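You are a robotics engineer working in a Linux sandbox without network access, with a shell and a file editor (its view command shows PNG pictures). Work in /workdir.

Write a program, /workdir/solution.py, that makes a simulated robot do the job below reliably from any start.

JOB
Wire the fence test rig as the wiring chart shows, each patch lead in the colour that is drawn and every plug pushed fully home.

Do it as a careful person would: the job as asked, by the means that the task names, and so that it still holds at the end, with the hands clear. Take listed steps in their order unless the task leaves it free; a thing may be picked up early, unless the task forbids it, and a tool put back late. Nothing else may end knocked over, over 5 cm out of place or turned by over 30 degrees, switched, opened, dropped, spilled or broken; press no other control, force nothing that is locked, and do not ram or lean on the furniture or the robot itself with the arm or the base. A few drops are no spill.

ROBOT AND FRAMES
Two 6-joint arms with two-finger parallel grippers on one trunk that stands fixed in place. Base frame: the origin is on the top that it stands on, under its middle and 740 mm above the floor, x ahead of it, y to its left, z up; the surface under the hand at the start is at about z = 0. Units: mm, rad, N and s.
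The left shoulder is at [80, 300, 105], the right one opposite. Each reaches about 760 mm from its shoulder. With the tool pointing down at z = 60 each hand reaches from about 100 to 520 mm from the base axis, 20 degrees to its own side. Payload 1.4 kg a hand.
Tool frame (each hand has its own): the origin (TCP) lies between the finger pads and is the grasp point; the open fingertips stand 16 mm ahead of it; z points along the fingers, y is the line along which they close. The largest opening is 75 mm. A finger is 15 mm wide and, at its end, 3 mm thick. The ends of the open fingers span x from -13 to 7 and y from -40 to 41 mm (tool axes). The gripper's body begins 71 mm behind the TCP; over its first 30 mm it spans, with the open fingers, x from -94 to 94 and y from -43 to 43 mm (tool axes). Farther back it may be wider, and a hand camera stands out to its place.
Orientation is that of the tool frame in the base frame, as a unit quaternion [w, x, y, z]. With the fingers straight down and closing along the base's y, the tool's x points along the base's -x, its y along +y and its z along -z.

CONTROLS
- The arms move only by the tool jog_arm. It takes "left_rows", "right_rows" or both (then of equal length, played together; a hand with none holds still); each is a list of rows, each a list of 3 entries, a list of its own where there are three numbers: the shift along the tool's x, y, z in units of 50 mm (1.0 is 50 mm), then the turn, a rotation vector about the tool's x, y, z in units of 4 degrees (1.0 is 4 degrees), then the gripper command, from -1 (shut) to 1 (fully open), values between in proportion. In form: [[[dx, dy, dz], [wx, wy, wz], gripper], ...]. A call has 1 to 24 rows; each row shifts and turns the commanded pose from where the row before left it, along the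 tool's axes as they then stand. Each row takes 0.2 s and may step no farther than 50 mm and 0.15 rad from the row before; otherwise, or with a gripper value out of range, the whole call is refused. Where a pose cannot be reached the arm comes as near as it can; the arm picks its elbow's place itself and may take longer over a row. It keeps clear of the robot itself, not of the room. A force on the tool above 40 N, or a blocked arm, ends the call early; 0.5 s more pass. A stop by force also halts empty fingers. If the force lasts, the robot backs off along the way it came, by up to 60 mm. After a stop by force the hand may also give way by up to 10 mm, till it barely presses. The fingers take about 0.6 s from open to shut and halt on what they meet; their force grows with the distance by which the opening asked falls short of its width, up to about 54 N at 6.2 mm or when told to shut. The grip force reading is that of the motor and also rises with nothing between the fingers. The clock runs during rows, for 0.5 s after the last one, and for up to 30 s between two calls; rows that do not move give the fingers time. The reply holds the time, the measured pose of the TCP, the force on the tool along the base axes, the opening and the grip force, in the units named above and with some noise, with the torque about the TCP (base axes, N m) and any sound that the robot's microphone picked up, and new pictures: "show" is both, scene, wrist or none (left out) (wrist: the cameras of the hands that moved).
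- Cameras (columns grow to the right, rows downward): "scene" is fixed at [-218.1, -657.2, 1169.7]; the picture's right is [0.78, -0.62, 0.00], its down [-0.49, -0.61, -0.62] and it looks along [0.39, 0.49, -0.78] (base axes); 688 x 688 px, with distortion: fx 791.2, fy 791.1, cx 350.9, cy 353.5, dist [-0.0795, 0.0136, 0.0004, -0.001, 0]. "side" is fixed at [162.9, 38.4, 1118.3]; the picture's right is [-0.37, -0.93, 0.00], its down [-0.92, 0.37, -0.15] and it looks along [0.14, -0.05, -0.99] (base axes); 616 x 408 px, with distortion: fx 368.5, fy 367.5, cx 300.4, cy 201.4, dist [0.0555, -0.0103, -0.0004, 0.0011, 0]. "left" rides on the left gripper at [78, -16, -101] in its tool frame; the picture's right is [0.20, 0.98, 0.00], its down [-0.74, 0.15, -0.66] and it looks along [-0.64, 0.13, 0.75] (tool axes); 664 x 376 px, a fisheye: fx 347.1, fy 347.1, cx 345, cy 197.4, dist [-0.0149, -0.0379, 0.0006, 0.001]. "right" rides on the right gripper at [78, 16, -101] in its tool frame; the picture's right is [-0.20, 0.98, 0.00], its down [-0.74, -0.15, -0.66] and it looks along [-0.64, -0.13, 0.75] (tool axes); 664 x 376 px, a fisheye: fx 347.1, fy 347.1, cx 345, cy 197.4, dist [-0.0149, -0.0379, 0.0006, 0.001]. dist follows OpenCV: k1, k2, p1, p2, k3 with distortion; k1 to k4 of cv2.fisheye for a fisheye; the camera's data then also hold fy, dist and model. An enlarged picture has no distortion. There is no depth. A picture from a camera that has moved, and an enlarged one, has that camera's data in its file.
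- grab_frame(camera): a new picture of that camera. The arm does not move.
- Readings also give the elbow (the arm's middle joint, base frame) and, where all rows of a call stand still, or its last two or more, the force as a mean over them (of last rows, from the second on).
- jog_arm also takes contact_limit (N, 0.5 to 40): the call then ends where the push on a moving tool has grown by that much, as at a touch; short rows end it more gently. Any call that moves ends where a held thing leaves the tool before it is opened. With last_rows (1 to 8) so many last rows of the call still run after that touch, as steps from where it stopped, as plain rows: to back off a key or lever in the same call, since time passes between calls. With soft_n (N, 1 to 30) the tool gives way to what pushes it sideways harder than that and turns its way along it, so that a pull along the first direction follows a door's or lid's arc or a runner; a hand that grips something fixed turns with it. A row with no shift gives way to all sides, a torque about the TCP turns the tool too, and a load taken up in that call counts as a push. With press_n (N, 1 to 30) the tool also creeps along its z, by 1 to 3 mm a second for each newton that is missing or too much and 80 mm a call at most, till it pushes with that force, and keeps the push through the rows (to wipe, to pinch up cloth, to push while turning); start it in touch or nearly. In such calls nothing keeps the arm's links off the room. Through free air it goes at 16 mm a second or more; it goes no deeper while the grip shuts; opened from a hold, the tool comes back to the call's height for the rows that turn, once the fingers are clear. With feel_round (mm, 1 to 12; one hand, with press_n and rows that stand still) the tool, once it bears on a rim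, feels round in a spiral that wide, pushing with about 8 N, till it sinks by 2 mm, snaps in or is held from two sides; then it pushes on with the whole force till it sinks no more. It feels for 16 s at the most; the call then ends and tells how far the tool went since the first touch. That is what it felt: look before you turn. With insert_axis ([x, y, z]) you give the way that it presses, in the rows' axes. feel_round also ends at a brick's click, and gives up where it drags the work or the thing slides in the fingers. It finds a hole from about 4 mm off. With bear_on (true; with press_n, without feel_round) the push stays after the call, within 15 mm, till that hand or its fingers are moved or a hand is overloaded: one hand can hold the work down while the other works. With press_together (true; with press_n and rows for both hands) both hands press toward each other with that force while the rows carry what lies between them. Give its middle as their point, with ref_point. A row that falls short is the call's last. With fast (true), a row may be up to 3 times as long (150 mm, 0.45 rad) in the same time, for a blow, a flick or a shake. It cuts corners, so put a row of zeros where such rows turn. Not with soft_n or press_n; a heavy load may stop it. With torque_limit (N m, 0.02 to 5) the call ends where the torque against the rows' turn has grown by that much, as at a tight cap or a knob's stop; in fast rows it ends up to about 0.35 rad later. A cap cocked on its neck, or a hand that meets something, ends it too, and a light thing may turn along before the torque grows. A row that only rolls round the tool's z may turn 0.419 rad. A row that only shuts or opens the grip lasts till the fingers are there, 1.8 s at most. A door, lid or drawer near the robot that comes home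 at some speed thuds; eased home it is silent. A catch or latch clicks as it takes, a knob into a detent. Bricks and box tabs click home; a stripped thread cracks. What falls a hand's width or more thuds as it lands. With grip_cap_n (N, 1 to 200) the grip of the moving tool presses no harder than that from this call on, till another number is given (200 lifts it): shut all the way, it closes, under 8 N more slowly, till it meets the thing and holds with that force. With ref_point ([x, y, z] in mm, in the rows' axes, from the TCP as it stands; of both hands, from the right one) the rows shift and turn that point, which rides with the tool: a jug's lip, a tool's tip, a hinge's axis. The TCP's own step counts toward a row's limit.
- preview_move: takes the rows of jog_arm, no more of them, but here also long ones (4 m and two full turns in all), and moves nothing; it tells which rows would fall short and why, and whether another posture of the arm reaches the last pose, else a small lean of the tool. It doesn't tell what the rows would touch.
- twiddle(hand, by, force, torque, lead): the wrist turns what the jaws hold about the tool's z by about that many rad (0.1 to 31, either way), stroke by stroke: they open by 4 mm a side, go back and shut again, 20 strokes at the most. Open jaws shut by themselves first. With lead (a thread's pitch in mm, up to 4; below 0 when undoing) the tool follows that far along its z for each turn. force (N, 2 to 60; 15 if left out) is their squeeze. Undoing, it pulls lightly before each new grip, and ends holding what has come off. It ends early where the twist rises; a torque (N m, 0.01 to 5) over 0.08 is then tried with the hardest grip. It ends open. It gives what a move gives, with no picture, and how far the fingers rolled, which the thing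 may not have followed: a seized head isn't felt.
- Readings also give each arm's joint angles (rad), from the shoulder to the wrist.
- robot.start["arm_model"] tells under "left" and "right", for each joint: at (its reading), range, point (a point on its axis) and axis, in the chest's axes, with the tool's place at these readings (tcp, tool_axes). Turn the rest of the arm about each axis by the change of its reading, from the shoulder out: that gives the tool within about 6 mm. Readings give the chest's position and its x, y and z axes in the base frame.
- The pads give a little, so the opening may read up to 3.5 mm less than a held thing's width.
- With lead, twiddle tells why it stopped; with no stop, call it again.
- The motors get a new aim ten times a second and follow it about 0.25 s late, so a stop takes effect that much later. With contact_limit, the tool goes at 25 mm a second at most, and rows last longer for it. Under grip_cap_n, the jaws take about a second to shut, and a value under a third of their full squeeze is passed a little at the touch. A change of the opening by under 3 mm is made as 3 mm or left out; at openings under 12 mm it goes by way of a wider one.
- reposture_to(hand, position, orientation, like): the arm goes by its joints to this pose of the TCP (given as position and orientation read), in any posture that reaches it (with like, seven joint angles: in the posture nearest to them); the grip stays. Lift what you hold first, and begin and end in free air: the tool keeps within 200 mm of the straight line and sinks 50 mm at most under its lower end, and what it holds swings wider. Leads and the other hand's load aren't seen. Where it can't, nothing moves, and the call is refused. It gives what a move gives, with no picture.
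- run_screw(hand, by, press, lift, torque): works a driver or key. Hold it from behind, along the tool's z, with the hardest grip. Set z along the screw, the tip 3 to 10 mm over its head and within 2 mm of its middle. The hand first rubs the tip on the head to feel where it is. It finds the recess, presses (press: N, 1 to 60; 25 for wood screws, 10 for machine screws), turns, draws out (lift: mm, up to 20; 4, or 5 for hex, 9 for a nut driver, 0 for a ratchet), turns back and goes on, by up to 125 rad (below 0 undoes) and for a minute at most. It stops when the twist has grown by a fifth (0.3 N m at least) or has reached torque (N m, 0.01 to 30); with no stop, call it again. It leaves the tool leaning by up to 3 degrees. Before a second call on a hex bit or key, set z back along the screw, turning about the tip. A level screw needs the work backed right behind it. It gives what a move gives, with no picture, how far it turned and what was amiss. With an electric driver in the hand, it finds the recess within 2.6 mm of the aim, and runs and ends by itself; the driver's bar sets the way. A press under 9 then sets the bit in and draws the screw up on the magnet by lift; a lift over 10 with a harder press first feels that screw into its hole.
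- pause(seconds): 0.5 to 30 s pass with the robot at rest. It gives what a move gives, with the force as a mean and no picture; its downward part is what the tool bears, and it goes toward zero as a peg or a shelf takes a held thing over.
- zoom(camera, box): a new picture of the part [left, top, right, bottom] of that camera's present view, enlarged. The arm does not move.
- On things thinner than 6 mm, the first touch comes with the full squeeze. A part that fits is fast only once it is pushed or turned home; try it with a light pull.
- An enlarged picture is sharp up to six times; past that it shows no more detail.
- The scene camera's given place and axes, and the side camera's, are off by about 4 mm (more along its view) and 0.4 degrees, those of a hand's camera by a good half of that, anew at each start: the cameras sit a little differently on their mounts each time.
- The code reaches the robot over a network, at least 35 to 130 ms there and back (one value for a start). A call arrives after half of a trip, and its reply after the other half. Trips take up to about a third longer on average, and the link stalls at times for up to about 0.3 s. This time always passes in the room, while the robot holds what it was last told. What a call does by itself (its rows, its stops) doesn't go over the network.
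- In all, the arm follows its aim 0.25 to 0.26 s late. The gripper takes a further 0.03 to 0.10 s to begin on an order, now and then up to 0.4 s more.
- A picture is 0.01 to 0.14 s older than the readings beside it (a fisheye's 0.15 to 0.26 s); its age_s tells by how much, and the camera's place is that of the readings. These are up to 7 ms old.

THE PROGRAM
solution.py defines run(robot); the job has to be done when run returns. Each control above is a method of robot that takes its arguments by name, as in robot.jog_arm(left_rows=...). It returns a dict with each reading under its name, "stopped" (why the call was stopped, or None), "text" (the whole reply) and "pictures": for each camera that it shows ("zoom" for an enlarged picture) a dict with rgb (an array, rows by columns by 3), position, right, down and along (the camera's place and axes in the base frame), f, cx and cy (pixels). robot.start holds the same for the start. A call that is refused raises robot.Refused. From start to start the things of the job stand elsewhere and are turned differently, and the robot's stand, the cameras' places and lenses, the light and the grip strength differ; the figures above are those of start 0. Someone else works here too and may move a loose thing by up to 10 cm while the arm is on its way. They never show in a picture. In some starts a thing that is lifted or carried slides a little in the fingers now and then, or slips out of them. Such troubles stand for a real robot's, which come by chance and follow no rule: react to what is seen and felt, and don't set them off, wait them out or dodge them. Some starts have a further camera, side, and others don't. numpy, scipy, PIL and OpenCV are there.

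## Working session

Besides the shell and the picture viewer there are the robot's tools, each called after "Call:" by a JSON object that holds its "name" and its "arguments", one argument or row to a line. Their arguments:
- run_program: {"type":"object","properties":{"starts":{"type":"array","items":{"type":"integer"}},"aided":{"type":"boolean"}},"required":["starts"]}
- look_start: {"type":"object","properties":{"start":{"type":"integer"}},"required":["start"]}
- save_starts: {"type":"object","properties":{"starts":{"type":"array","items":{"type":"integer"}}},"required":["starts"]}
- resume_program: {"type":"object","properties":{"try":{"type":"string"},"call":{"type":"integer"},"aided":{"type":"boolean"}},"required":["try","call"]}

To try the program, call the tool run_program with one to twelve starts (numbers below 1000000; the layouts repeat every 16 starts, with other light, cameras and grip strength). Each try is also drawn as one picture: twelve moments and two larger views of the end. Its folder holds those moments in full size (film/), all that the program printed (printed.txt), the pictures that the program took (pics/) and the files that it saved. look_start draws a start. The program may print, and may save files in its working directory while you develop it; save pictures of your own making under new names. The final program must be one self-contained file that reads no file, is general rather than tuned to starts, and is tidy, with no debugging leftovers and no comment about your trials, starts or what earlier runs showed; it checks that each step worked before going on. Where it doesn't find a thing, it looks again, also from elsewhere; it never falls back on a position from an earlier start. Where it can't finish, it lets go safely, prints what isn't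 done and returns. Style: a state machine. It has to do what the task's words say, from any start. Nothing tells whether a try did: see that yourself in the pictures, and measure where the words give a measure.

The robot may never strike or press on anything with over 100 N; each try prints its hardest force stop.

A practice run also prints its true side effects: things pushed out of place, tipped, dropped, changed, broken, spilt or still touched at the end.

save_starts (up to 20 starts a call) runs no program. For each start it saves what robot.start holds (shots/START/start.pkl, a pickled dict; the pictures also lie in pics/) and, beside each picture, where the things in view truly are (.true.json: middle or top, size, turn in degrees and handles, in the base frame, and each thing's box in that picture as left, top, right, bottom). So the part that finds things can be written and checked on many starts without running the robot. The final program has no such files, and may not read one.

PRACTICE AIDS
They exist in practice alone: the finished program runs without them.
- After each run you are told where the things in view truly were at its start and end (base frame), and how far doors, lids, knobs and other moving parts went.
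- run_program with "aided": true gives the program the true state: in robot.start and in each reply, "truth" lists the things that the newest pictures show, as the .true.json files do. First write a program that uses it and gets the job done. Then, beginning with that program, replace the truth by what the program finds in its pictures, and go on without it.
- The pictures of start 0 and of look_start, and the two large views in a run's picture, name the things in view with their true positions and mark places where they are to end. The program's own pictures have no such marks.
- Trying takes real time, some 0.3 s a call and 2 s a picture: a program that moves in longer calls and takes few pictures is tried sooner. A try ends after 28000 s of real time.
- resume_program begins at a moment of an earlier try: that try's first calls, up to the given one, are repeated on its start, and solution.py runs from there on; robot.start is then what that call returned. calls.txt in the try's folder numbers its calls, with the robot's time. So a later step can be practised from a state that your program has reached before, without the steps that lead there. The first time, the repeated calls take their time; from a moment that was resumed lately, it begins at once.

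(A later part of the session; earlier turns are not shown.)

View /workdir/v/sc0.png

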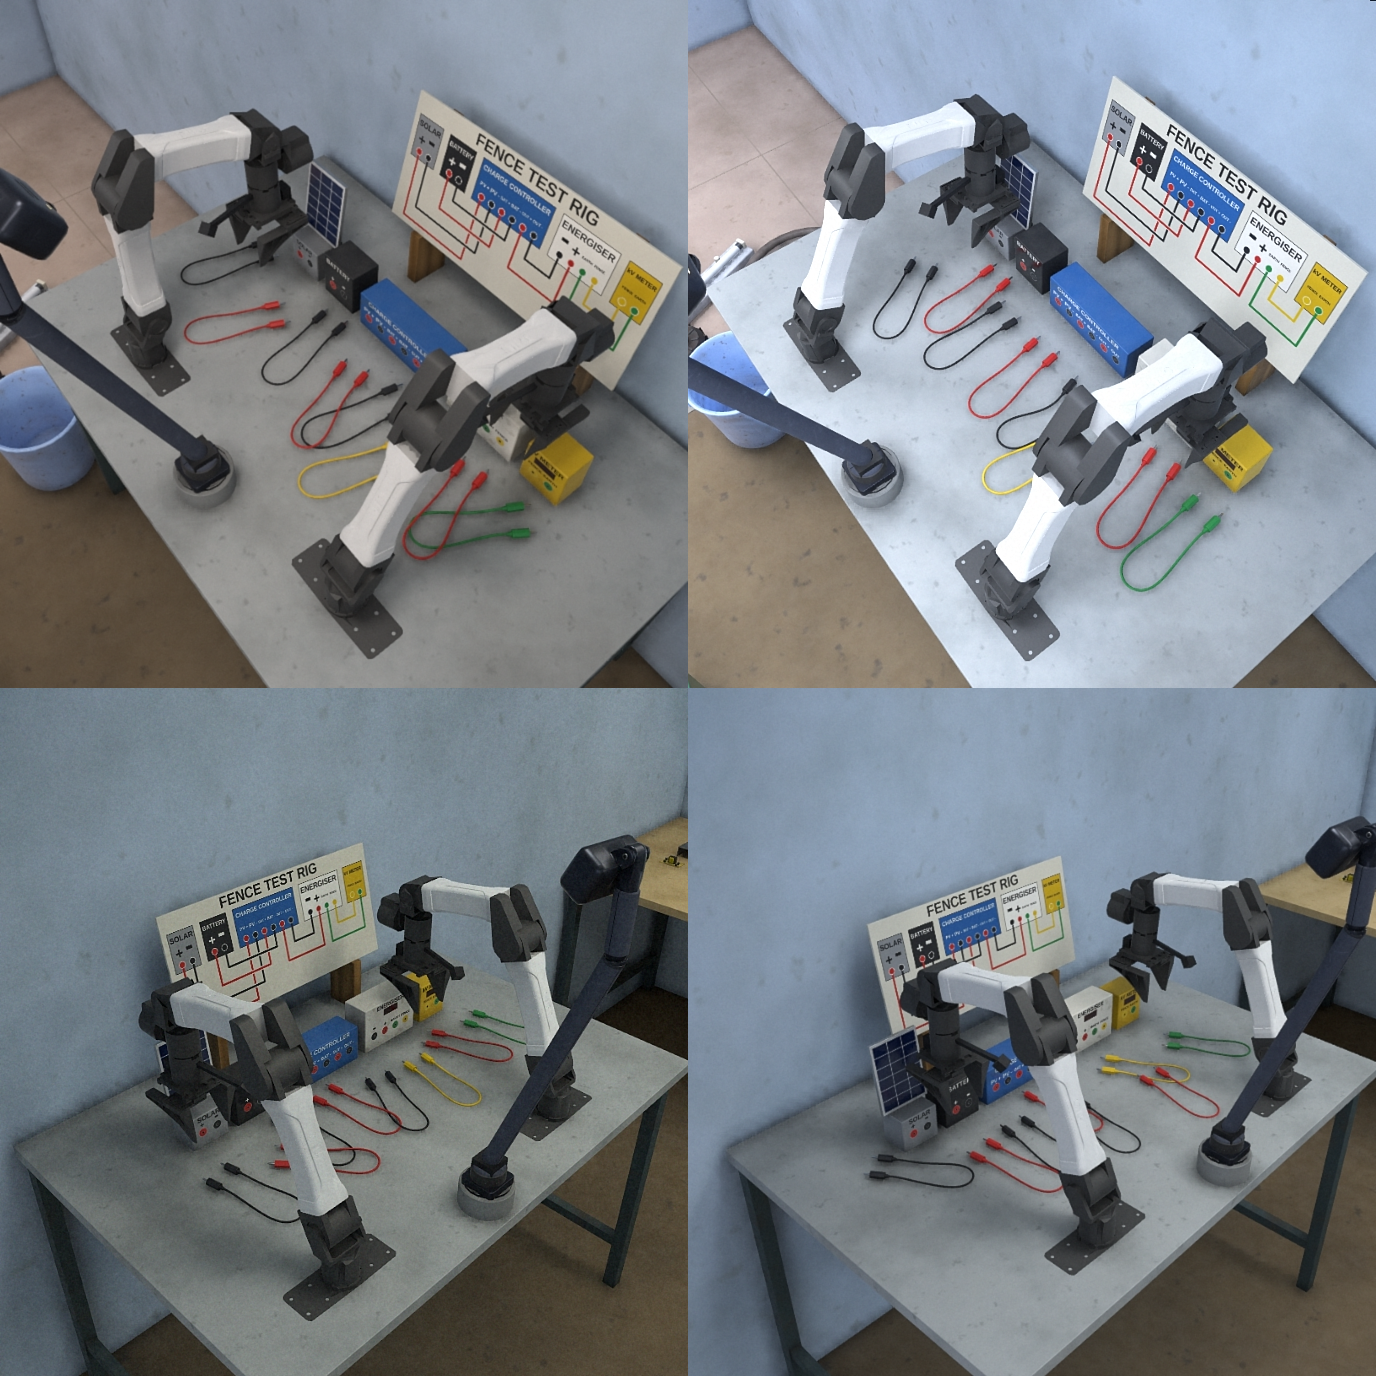

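View /workdir/v/sc1.png

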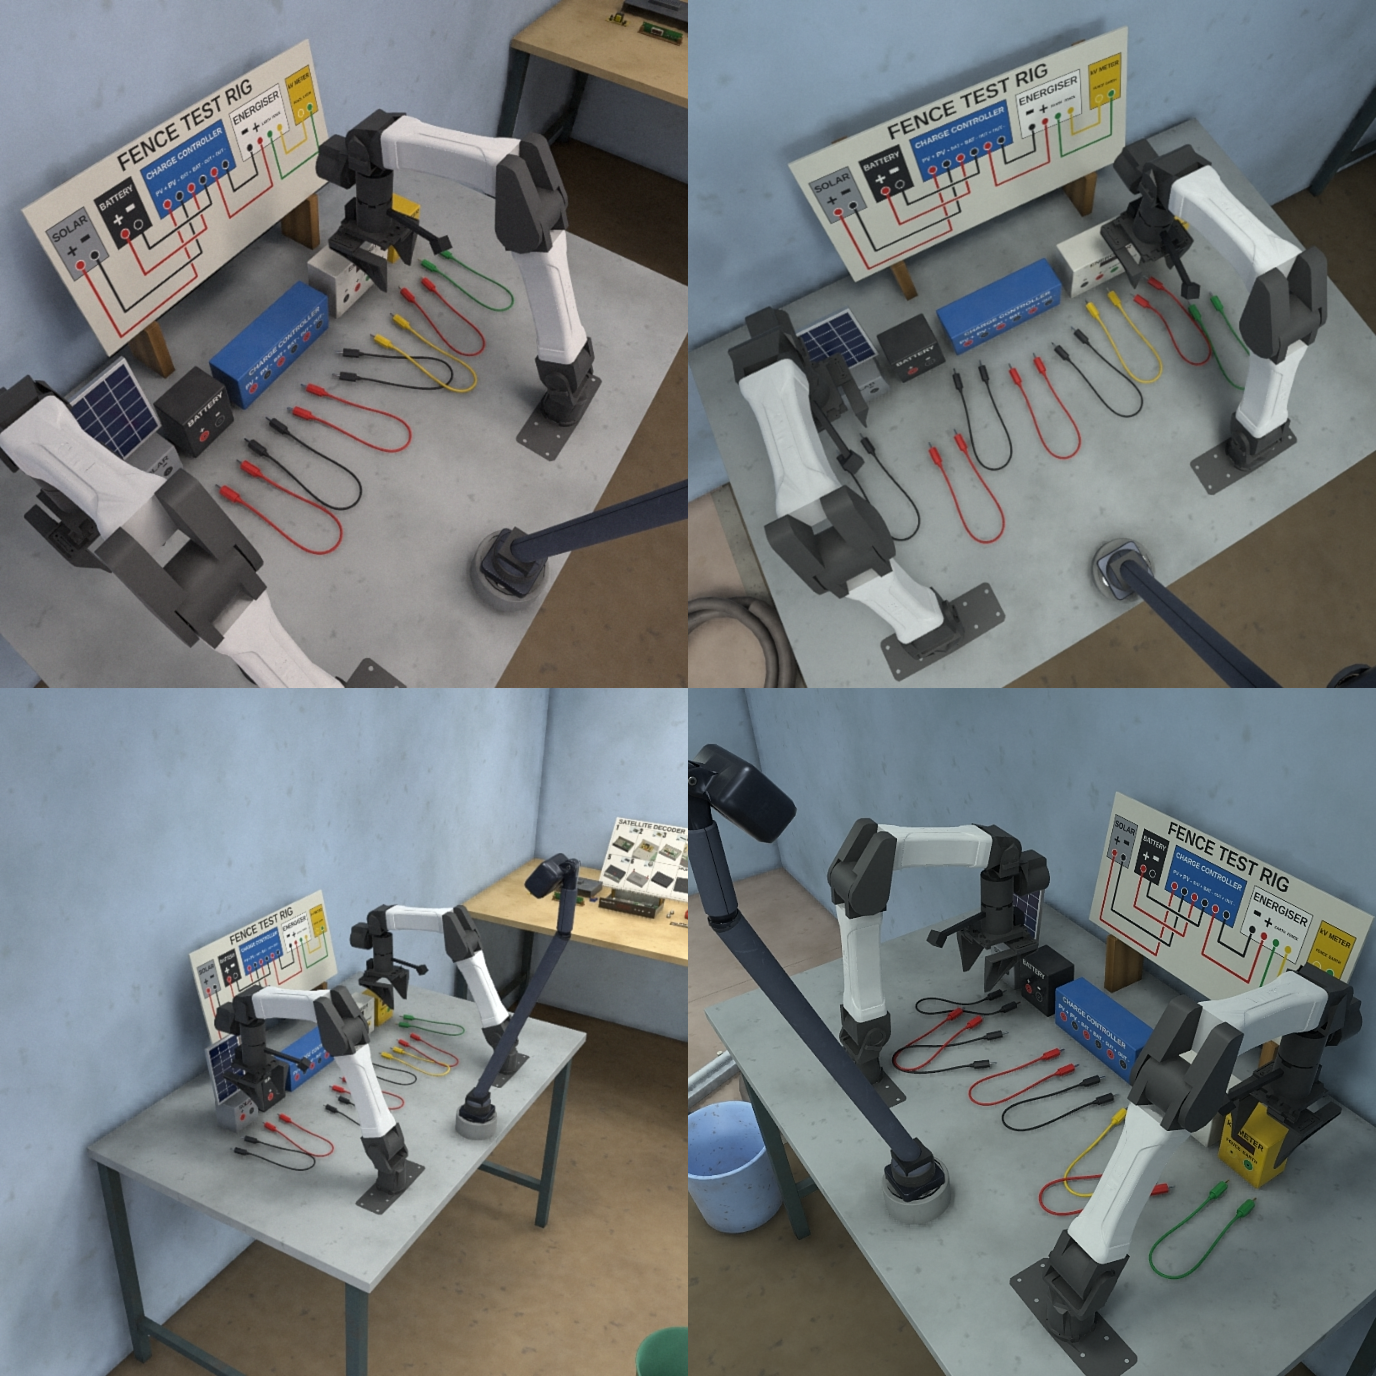

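View /workdir/v/sc2.png

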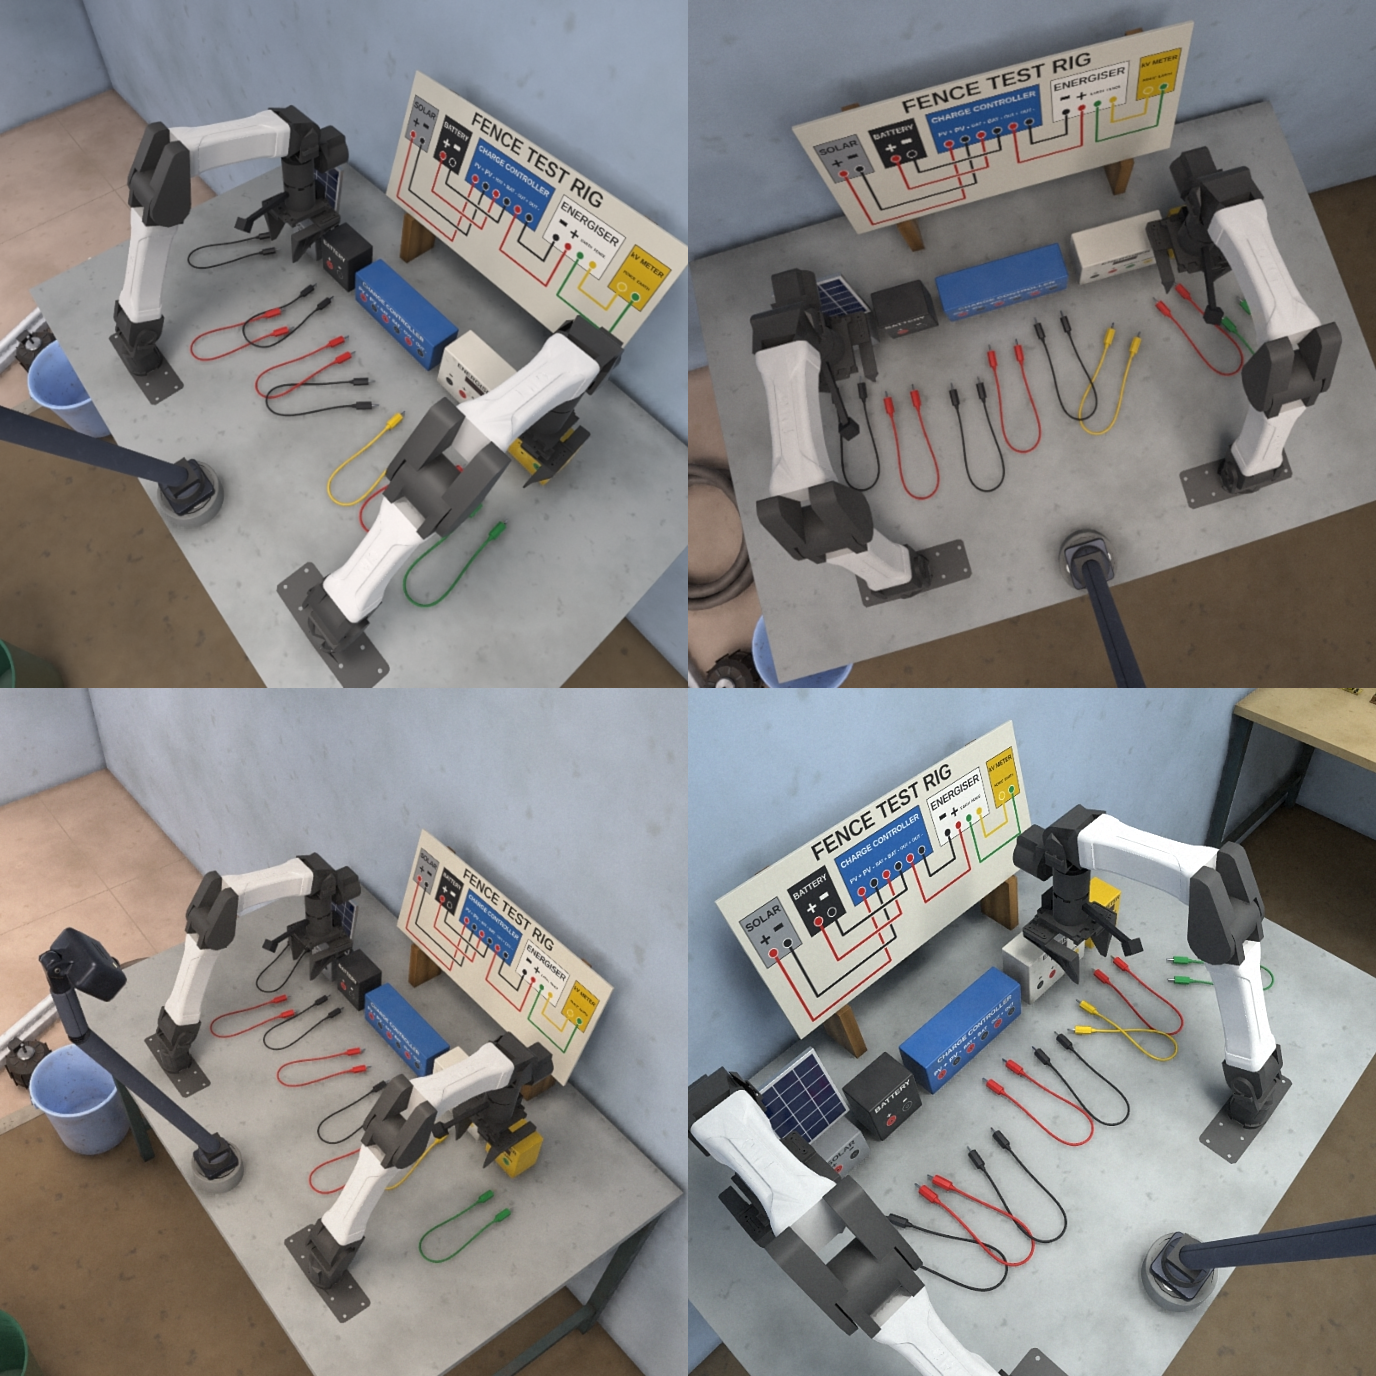

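View /workdir/v/sc3.png

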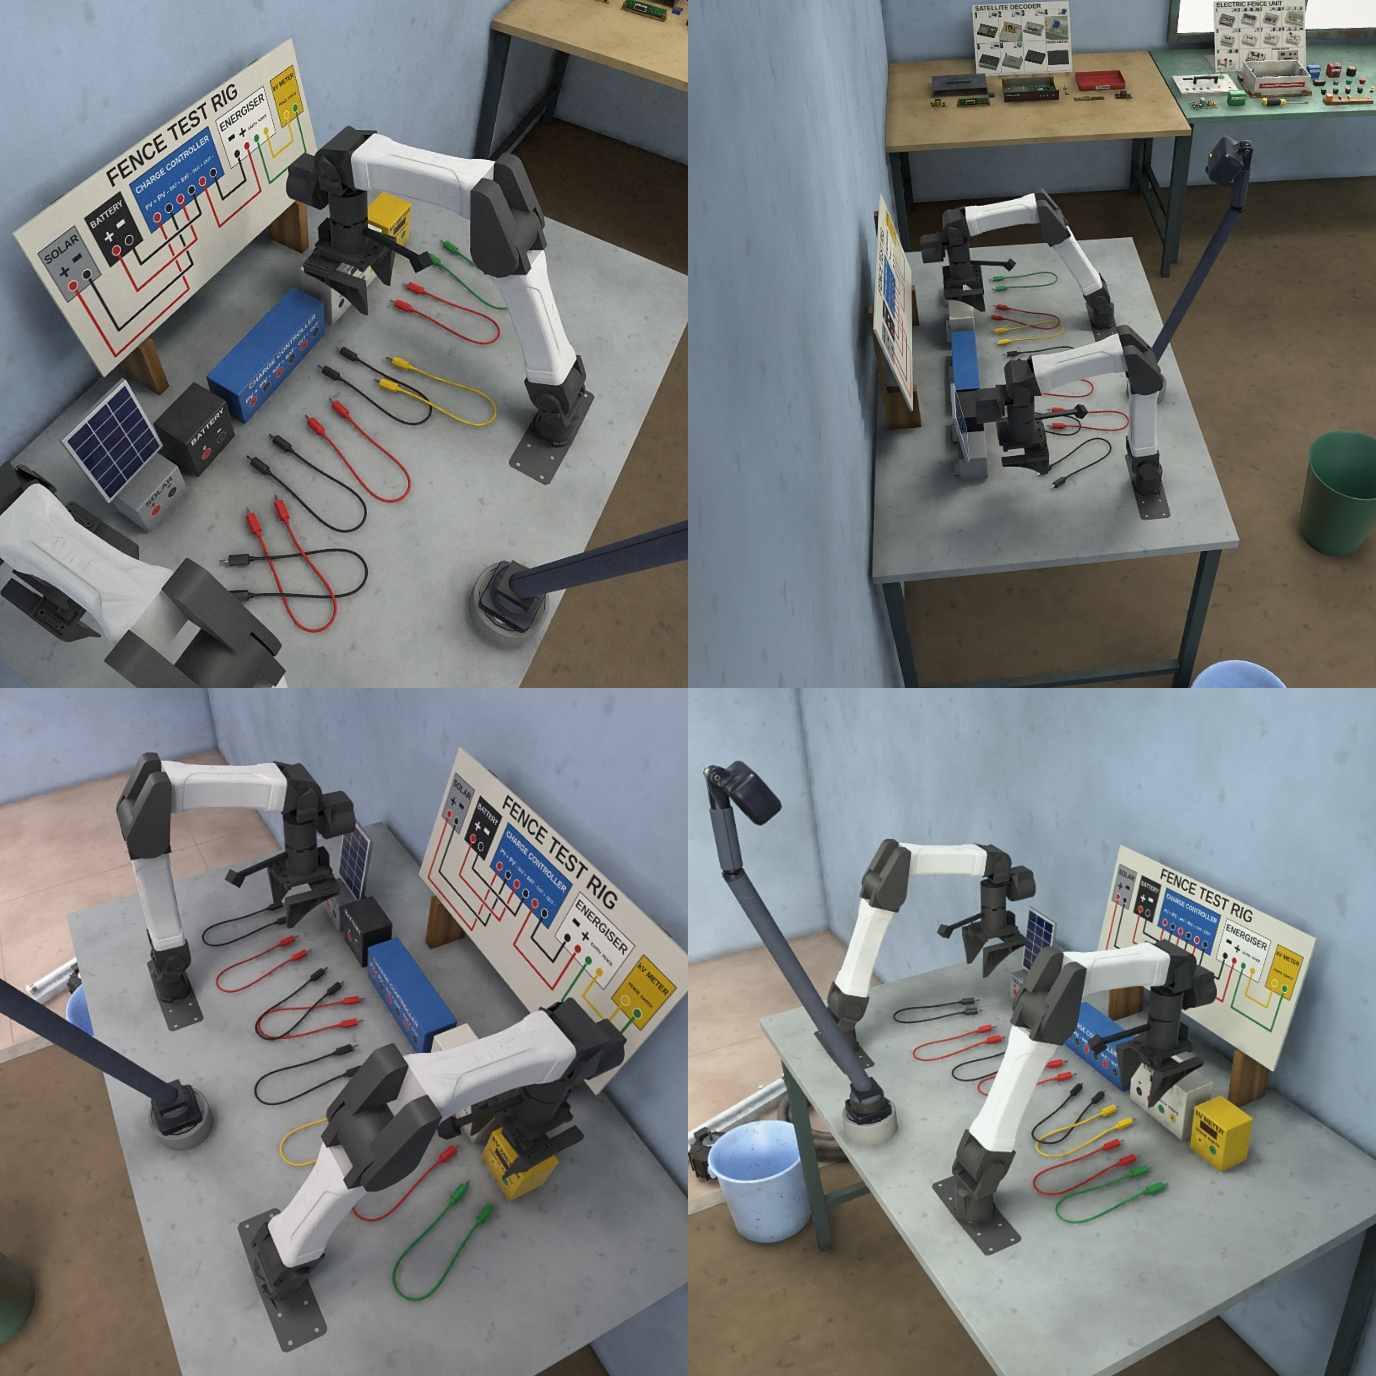

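```bash
cd /workdir; python3 -c "
import json,glob,pickle
for i in range(16):
    d=pickle.load(open(f'shots/{i}/start.pkl','rb'))
    print(i, list(d['pictures'].keys()), d['left_position'], d['right_position'], d['pictures']['scene']['position'], d['pictures']['scene']['f'], d['pictures']['left']['f'],d['pictures']['left']['rgb'].shape, d['chest position'])
    th=json.load(open(f'shots/{i}/pics/000_scene.true.json'))['things']
    print('   ',[(t['name'][:3],*[int(x) for x in t['centre']],int(t['yaw'])) for t in th if 'plug' in t['name']], set(t['name'] for t in th if 'plug' not in t['name'] and 'lead' not in t['name']))
"
```

```text
0 ['scene', 'right', 'left', 'side'] [304.2, 296.2, 135.9] [397.2, -296.2, 120.9] [-218.1 -657.2 1169.7] 791.2 347.1 (376, 664, 3) [0.1, 0.1, 105.0]
    [('red', 314, 252, 7, -114), ('red', 294, 207, 7, -114), ('bla', 393, 415, 7, -104), ('bla', 380, 366, 7, -104), ('red', 322, 47, 7, -68), ('red', 339, 4, 7, -73), ('bla', 370, 172, 7, -78), ('bla', 381, 124, 7, -78), ('red', 349, -243, 7, -74), ('red', 362, -284, 8, -77)] set()
1 ['scene', 'right', 'left', 'side'] [398.0, 295.3, 113.5] [397.3, -296.7, 126.3] [-103.5 -589.4 1211.6] 764.3 347.1 (376, 664, 3) [0.2, -0.2, 105.0]
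    [('red', 425, 256, 7, -84), ('red', 430, 207, 7, -79), ('bla', 307, 365, 7, -59), ('bla', 333, 322, 7, -59), ('red', 385, 57, 7, -81), ('red', 393, 8, 7, -81), ('bla', 382, 170, 7, -89), ('bla', 383, 120, 7, -91), ('red', 407, -255, 7, -74), ('red', 421, -303, 7, -74)] set()
2 ['scene', 'right', 'left', 'side'] [396.8, 295.2, 117.5] [395.4, -295.7, 123.4] [-622.1  945.3 1076. ] 858.9 347.1 (376, 664, 3) [0.0, 0.1, 104.9]
    [('red', 326, 197, 7, -49), ('red', 356, 156, 7, -52), ('bla', 373, 319, 7, -78), ('bla', 383, 270, 7, -78), ('red', 419, 14, 7, -81), ('red', 424, -37, 7, -84), ('bla', 424, 119, 7, -92), ('bla', 422, 70, 7, -92), ('red', 390, -305, 7, -65), ('red', 411, -350, 7, -65)] set()
3 ['scene', 'right', 'left', 'side'] [396.6, 295.8, 121.9] [398.1, -296.5, 127.1] [-620.6 1156.6 1057.5] 858.9 347.1 (376, 664, 3) [-0.1, -0.1, 104.9]
    [('red', 361, 303, 7, -81), ('red', 369, 254, 7, -84), ('bla', 456, 471, 7, -54), ('bla', 485, 430, 7, -54), ('red', 429, 86, 7, -90), ('red', 429, 36, 7, -90), ('bla', 376, 204, 7, -97), ('bla', 371, 154, 7, -94), ('red', 289, -132, 7, -97), ('red', 283, -182, 7, -97)] set()
4 ['scene', 'right', 'left', 'side'] [398.4, 295.6, 114.0] [397.6, -296.3, 120.4] [ -1.7 365.3 876.5] 631.6 347.1 (376, 664, 3) [0.0, -0.1, 105.0]
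    [('red', 392, 142, 7, -86), ('red', 396, 92, 7, -86), ('bla', 341, 248, 7, -113), ('bla', 322, 202, 7, -113), ('red', 397, -33, 7, -77), ('red', 408, -81, 7, -77), ('bla', 412, 58, 7, -91), ('bla', 411, 8, 7, -91), ('red', 407, -356, 7, -110), ('red', 390, -403, 7, -110)] set()
5 ['scene', 'right', 'left', 'side'] [396.1, 295.6, 127.8] [398.6, -296.7, 127.6] [  60.8  123.7 1025. ] 577.4 347.1 (376, 664, 3) [-0.1, 0.2, 105.0]
    [('red', 326, 185, 7, -90), ('red', 326, 135, 7, -90), ('bla', 393, 333, 7, -82), ('bla', 401, 283, 7, -82), ('red', 388, -9, 7, -93), ('red', 385, -59, 7, -93), ('bla', 430, 88, 7, -101), ('bla', 421, 39, 7, -101), ('red', 404, -296, 7, -67), ('red', 424, -342, 7, -67)] set()
6 ['scene', 'right', 'left', 'side'] [394.4, 295.7, 115.4] [398.6, -296.0, 120.4] [-695.5 1601.9 1214.9] 858.9 347.1 (376, 664, 3) [-0.1, 0.0, 105.0]
    [('red', 423, 277, 7, -100), ('red', 414, 228, 7, -100), ('bla', 419, 395, 7, -79), ('bla', 428, 346, 7, -79), ('red', 380, 45, 7, -88), ('red', 381, -5, 7, -88), ('bla', 343, 129, 7, -96), ('bla', 337, 80, 7, -96), ('red', 360, -260, 8, -103), ('red', 349, -309, 7, -104)] set()
7 ['scene', 'right', 'left', 'side'] [305.5, 296.4, 121.6] [397.1, -296.0, 120.3] [-307.5 -738.1  952.5] 797.4 347.1 (376, 664, 3) [0.0, 0.2, 105.1]
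    [('red', 286, 351, 7, -76), ('red', 302, 306, 8, -78), ('bla', 383, 356, 7, -90), ('bla', 383, 306, 7, -90), ('red', 364, 141, 7, -96), ('red', 358, 92, 7, -96), ('bla', 310, 249, 7, -108), ('bla', 245, 193, 8, -117), ('red', 319, -162, 8, -109), ('red', 302, -210, 7, -114)] set()
8 ['scene', 'right', 'left', 'side'] [396.5, 295.5, 108.8] [398.2, -296.4, 120.6] [   8.2 -411.2  913. ] 561.3 347.1 (376, 664, 3) [-0.0, -0.0, 104.9]
    [('red', 323, 238, 7, -106), ('red', 309, 190, 7, -106), ('bla', 431, 433, 7, -113), ('bla', 411, 387, 7, -113), ('red', 381, 102, 7, -99), ('red', 369, 64, 7, -96), ('bla', 411, 244, 7, -82), ('bla', 419, 195, 7, -82), ('red', 373, -187, 7, -90), ('red', 373, -237, 7, -90)] set()
9 ['scene', 'right', 'left', 'side'] [396.1, 296.0, 115.1] [397.1, -295.6, 120.6] [ 200.5   22.9 1093.7] 605.3 347.1 (376, 664, 3) [-0.0, -0.1, 104.8]
    [('red', 360, 265, 7, -92), ('red', 359, 215, 7, -92), ('bla', 405, 355, 7, -96), ('bla', 400, 305, 7, -96), ('red', 389, 62, 7, -94), ('red', 386, 12, 7, -94), ('bla', 341, 147, 7, -93), ('bla', 338, 97, 7, -93), ('red', 390, -266, 7, -65), ('red', 411, -311, 7, -65)] set()
10 ['scene', 'right', 'left', 'side'] [396.8, 296.1, 115.3] [397.8, -296.4, 120.7] [-281.3 -875.7 1505.9] 858.9 347.1 (376, 664, 3) [-0.1, 0.1, 105.0]
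    [('red', 347, 322, 7, -102), ('red', 337, 273, 7, -102), ('bla', 475, 475, 7, -64), ('bla', 497, 430, 7, -64), ('red', 399, 95, 7, -111), ('red', 381, 48, 7, -111), ('bla', 424, 265, 7, -85), ('bla', 428, 215, 7, -85), ('red', 317, -125, 7, -96), ('red', 312, -175, 8, -96)] set()
11 ['scene', 'right', 'left', 'side'] [397.7, 297.2, 107.0] [397.3, -296.1, 120.8] [ -5.2 308.6 939.7] 645.7 347.1 (376, 664, 3) [-0.0, -0.0, 105.1]
    [('red', 357, 144, 7, -87), ('red', 354, 118, 7, -76), ('bla', 342, 250, 7, -67), ('bla', 361, 204, 7, -68), ('red', 408, -60, 7, -89), ('red', 409, -110, 7, -89), ('bla', 341, 54, 7, -104), ('bla', 335, 4, 8, -101), ('red', 418, -367, 7, -99), ('red', 409, -415, 7, -100)] set()
12 ['scene', 'right', 'left', 'side'] [393.5, 295.6, 115.3] [398.5, -295.7, 120.4] [ 26.  342.5 922.1] 673.8 347.1 (376, 664, 3) [-0.1, 0.2, 104.9]
    [('red', 360, 91, 8, -120), ('red', 338, 52, 8, -122), ('bla', 312, 189, 8, -53), ('bla', 343, 149, 8, -51), ('red', 380, -91, 7, -106), ('red', 366, -139, 7, -106), ('bla', 410, 14, 7, -95), ('bla', 406, -36, 7, -95), ('red', 396, -385, 7, -87), ('red', 398, -435, 7, -87)] set()
13 ['scene', 'right', 'left', 'side'] [305.0, 296.0, 127.5] [397.9, -296.1, 120.3] [ 458.  1554.9 1541.8] 858.9 347.1 (376, 664, 3) [0.2, 0.1, 105.0]
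    [('red', 245, 94, 8, -98), ('red', 238, 39, 7, -101), ('bla', 265, 275, 7, -57), ('bla', 292, 233, 7, -57), ('red', 314, -32, 7, -97), ('red', 307, -82, 7, -97), ('bla', 365, 69, 7, -108), ('bla', 349, 21, 7, -109), ('red', 360, -350, 7, -112), ('red', 342, -396, 7, -112)] set()
14 ['scene', 'right', 'left', 'side'] [305.4, 296.2, 121.6] [398.0, -296.1, 120.8] [  80.  -515.8  877.3] 572.5 347.1 (376, 664, 3) [-0.1, 0.1, 105.2]
    [('red', 317, 322, 7, -81), ('red', 325, 273, 7, -81), ('bla', 332, 434, 7, -90), ('bla', 332, 384, 7, -90), ('red', 371, 118, 7, -104), ('red', 345, 70, 7, -101), ('bla', 337, 209, 7, -69), ('bla', 352, 161, 8, -68), ('red', 366, -189, 7, -74), ('red', 380, -237, 7, -74)] set()
15 ['scene', 'right', 'left', 'side'] [396.3, 296.1, 115.3] [398.1, -295.9, 120.8] [ -411.7 -1255.8  1002.1] 858.9 347.1 (376, 664, 3) [-0.1, 0.1, 105.0]
    [('red', 359, 195, 7, -96), ('red', 354, 145, 7, -96), ('bla', 386, 326, 7, -109), ('bla', 370, 279, 7, -109), ('red', 416, -7, 7, -101), ('red', 406, -56, 7, -101), ('bla', 395, 86, 7, -95), ('bla', 391, 36, 7, -95), ('red', 356, -287, 7, -91), ('red', 355, -337, 7, -91)] set()
```

```bash
cd /workdir; python3 -c "
import cv2, numpy as np
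ims=[cv2.imread(f'shots/{i}/pics/000_side.png') for i in range(16)]
print([i.shape for i in ims])
ims=[cv2.resize(i,(616,408)) for i in ims]
cv2.imwrite('v/side0.png', np.vstack([np.hstack(ims[0:3]),np.hstack(ims[3:6]),np.hstack(ims[6:9])]))
ims=[cv2.imread(f'shots/{i}/pics/000_{c}.png') for i in (1,2,9) for c in ('left','right')]
cv2.imwrite('v/h0.png', np.vstack([np.hstack(ims[0:2]),np.hstack(ims[2:4]),np.hstack(ims[4:6])]))
"
```

```text
[(408, 616, 3), (408, 616, 3), (408, 616, 3), (408, 616, 3), (408, 616, 3), (408, 616, 3), (408, 616, 3), (408, 616, 3), (408, 616, 3), (408, 616, 3), (408, 616, 3), (408, 616, 3), (408, 616, 3), (408, 616, 3), (408, 616, 3), (408, 616, 3)]
```

View /workdir/v/side0.png

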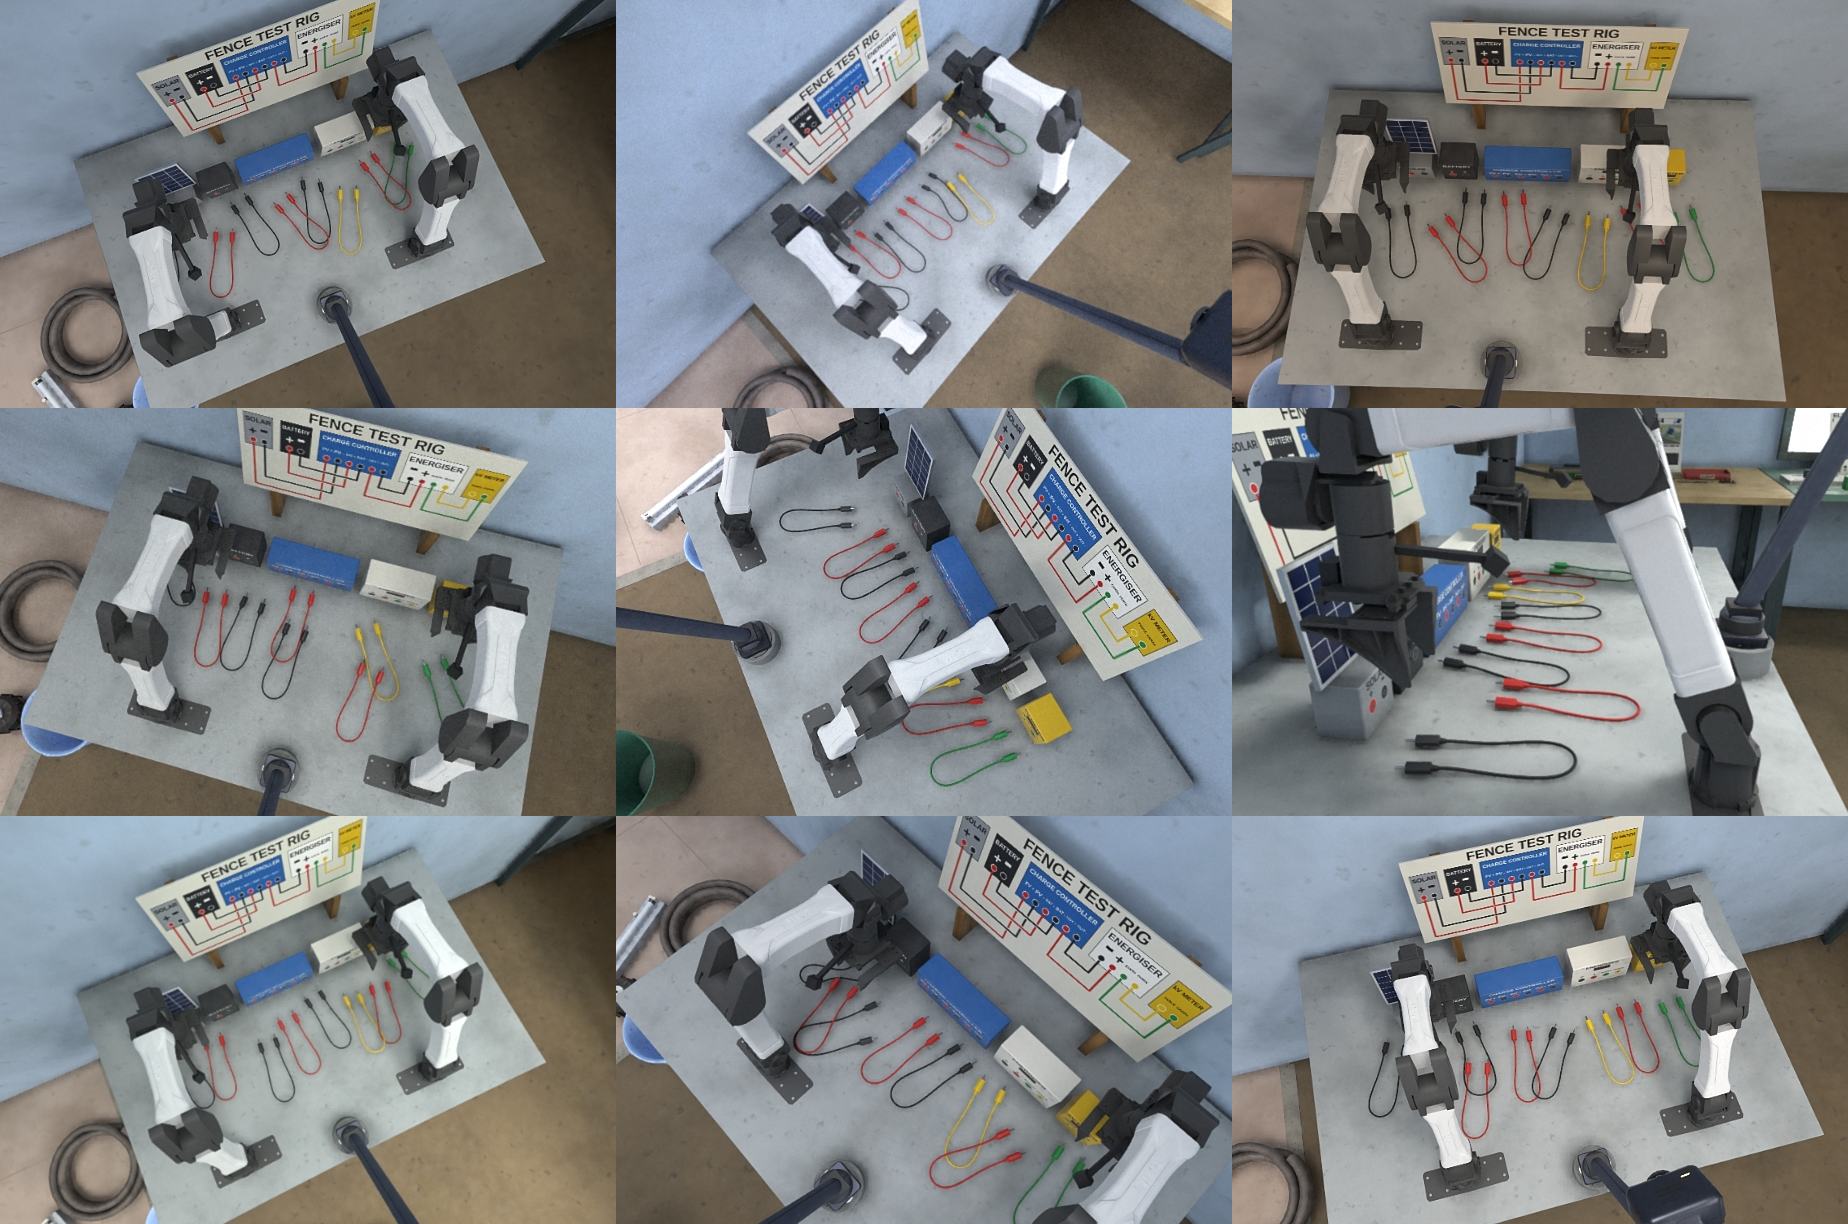

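View /workdir/v/h0.png

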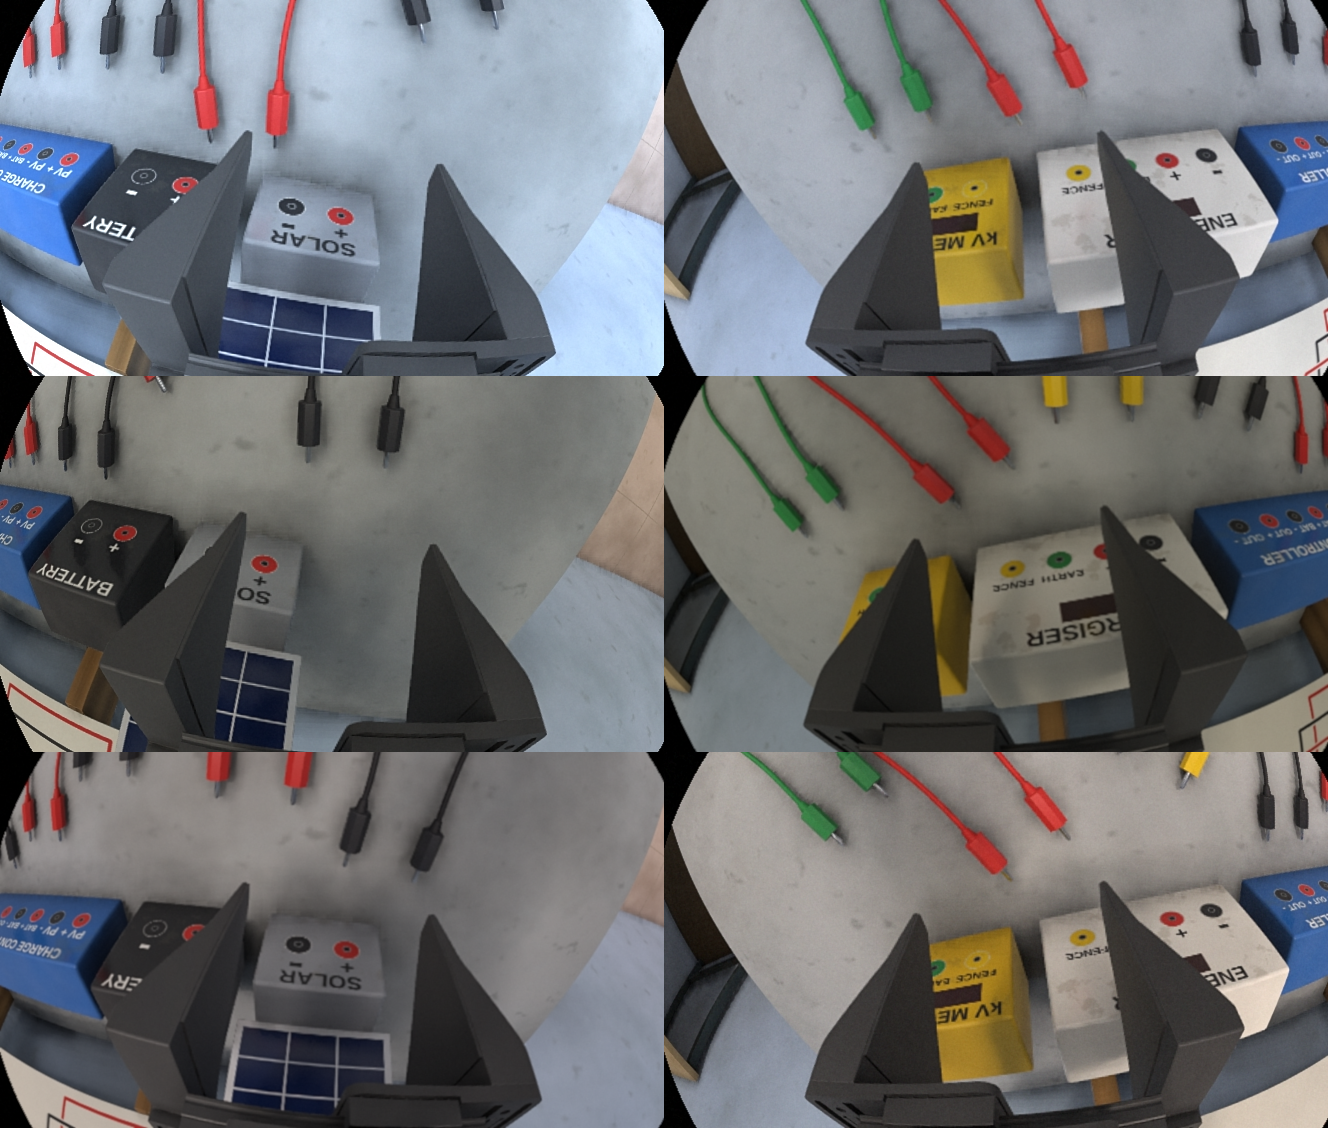

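```bash
mkdir -p /workdir/dev; cd /workdir; cat > dev/base.py <<'EOF'
import math, pickle, time
import numpy as np, cv2
from scipy.spatial.transform import Rotation as Rot
np.set_printoptions(precision=2, suppress=True, linewidth=170)

def quat_R(q):
    return Rot.from_quat([q[1], q[2], q[3], q[0]]).as_matrix()
def R_quat(R):
    q = Rot.from_matrix(R).as_quat(); return [float(q[3]), float(q[0]), float(q[1]), float(q[2])]
def rv(R): return Rot.from_matrix(R).as_rotvec()
def Rv(v): return Rot.from_rotvec(v).as_matrix()
DOWN = np.diag([-1., 1., -1.])
def tool_R(yaw=0., tilt=0., roll=0.):
    "yaw about base z; tilt>0: fingers point forward; degrees"
    return Rv([0, 0, math.radians(yaw)]) @ Rv([math.radians(roll),0,0]) @ Rv([0, -math.radians(tilt), 0]) @ DOWN

class Bot:
    def __init__(s, robot):
        s.r = robot; s.last = robot.start; s.grip = {'left': 1., 'right': 1.}; s.log = []
        s.cmd = {h: s.pose(h) for h in ('left', 'right')}
    def pose(s, h):
        return np.array(s.last[h + '_position'], float), quat_R(s.last[h + '_orientation'])
    def keep(s, tag, rep):
        if 'left_position' in rep: s.last = rep
        s.log.append((tag, rep)); return rep
    def rows(s, h, p, R, g, n):
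        p0, R0 = s.cmd[h]; w = rv(R0.T @ R) / n; out = []; Rk = R0
        for k in range(n):
            out.append([list(map(float, Rk.T @ (p - p0) / n / 50)), list(map(float, np.degrees(w) / 4)), float(g)]); Rk = Rk @ Rv(w)
        return out
    def move(s, step=30., hold=0, tag='', show='none', **kw):
        tg = {h: kw.pop(h) for h in ('left', 'right') if h in kw}; n = 1
        for h, t in tg.items():
            p0, R0 = s.cmd[h]
            n = max(n, math.ceil(np.linalg.norm(np.array(t[0]) - p0) / step), math.ceil(np.linalg.norm(rv(R0.T @ t[1])) / 0.12))
        n = min(n, 24 - hold); a = {}
        for h, t in tg.items():
            if len(t) > 2: s.grip[h] = t[2]
            a[h + '_rows'] = s.rows(h, np.array(t[0], float), t[1], s.grip[h], n) + [[[0, 0, 0], [0, 0, 0], s.grip[h]]] * hold
        rep = s.keep(tag, s.r.jog_arm(show=show, **a, **kw))
        for h, t in tg.items():
            s.cmd[h] = (np.array(t[0], float), t[1]); p, R = s.pose(h)
            print(tag, h, 't', rep['time'], 'cmd', np.array(t[0]), 'err', p - t[0], 'rot', np.degrees(rv(R @ t[1].T)), 'F', rep[h + '_contact_force'], 'w', rep[h + '_gripper_width'], rep[h+'_grip_force'], rep['stopped'])
        return rep
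    def grab(s, cam, tag=''):
        return s.keep(tag, s.r.grab_frame(camera=cam))
    def zoom(s, cam, box, tag=''):
        return s.keep(tag, s.r.zoom(camera=cam, box=[float(b) for b in box]))
    def save(s):
        pickle.dump(s.log, open('log.pkl', 'wb'))

def project(c, P):
    P = np.atleast_2d(np.asarray(P, float)) - c['position']
    x, y, z = P @ c['right'], P @ c['down'], P @ c['along']
    d = c.get('dist')
    if d is None or c.get('model') is None: u, v = x / z, y / z
    elif c['model'] == 'fisheye':
        r = np.hypot(x, y) + 1e-12; t = np.arctan2(r, z); t2 = t * t
        td = t * (1 + t2 * (d[0] + t2 * (d[1] + t2 * (d[2] + t2 * d[3])))); u, v = x / r * td, y / r * td
    else:
        a, b = x / z, y / z; r2 = a * a + b * b; k = 1 + r2 * (d[0] + r2 * (d[1] + r2 * d[4]))
        u = a * k + 2 * d[2] * a * b + d[3] * (r2 + 2 * a * a); v = b * k + d[2] * (r2 + 2 * b * b) + 2 * d[3] * a * b
    return np.stack([c['f'] * u + c['cx'], c.get('fy', c['f']) * v + c['cy']], 1)
EOF
cat > dev/e1.py <<'EOF'
def run(robot):
    b = Bot(robot)
    print(robot.start.keys()); print(robot.start.get('truth'))
    try:
        for k in range(2):
            r = b.move(left=b.cmd['left'], right=b.cmd['right'], hold=2, tag='still')
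        print(r['text'])
        b.move(left=([300, 300, 200], tool_R()), right=([330, -300, 200], tool_R()), tag='up')
        b.move(left=([250, 200, 150], tool_R()), right=([250, -200, 150], tool_R()), tag='surv', hold=2)
        r = b.grab('left', 'l1'); print(r['text']); print(r.keys())
        b.grab('right', 'r1')
        b.grab('scene', 's1')
        r = b.zoom('scene', [385, 85, 688, 388], 'chart'); print(r['text']); print({k: v for k, v in r['pictures']['zoom'].items() if k != 'rgb'}, r['pictures']['zoom']['rgb'].shape)
        b.move(left=([330, 60, 90], tool_R(0, 20)), tag='front', hold=2)
        r = b.grab('left', 'l2')
        r = b.zoom('left', [232, 100, 432, 300], 'z'); print(r['text']); print({k: v for k, v in r['pictures']['zoom'].items() if k != 'rgb'}, r['pictures']['zoom']['rgb'].shape)
        r = b.zoom('left', [100, 40, 564, 300], 'z'); print({k: v for k, v in r['pictures']['zoom'].items() if k != 'rgb'}, r['pictures']['zoom']['rgb'].shape)
        # right looks at the left gripper
        b.move(left=([330, 120, 90], tool_R(0, 0), -0.6), right=([330, -60, 130], tool_R(90, 25)), tag='side', hold=2)
        r = b.grab('right', 'r2')
        r = b.zoom('right', [200, 60, 500, 360], 'z')
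        b.grab('left', 'l3')
        b.grab('scene', 's2')
    finally:
        b.save()
EOF
cat dev/base.py dev/e1.py > solution.py
```

```text
(no output)
```

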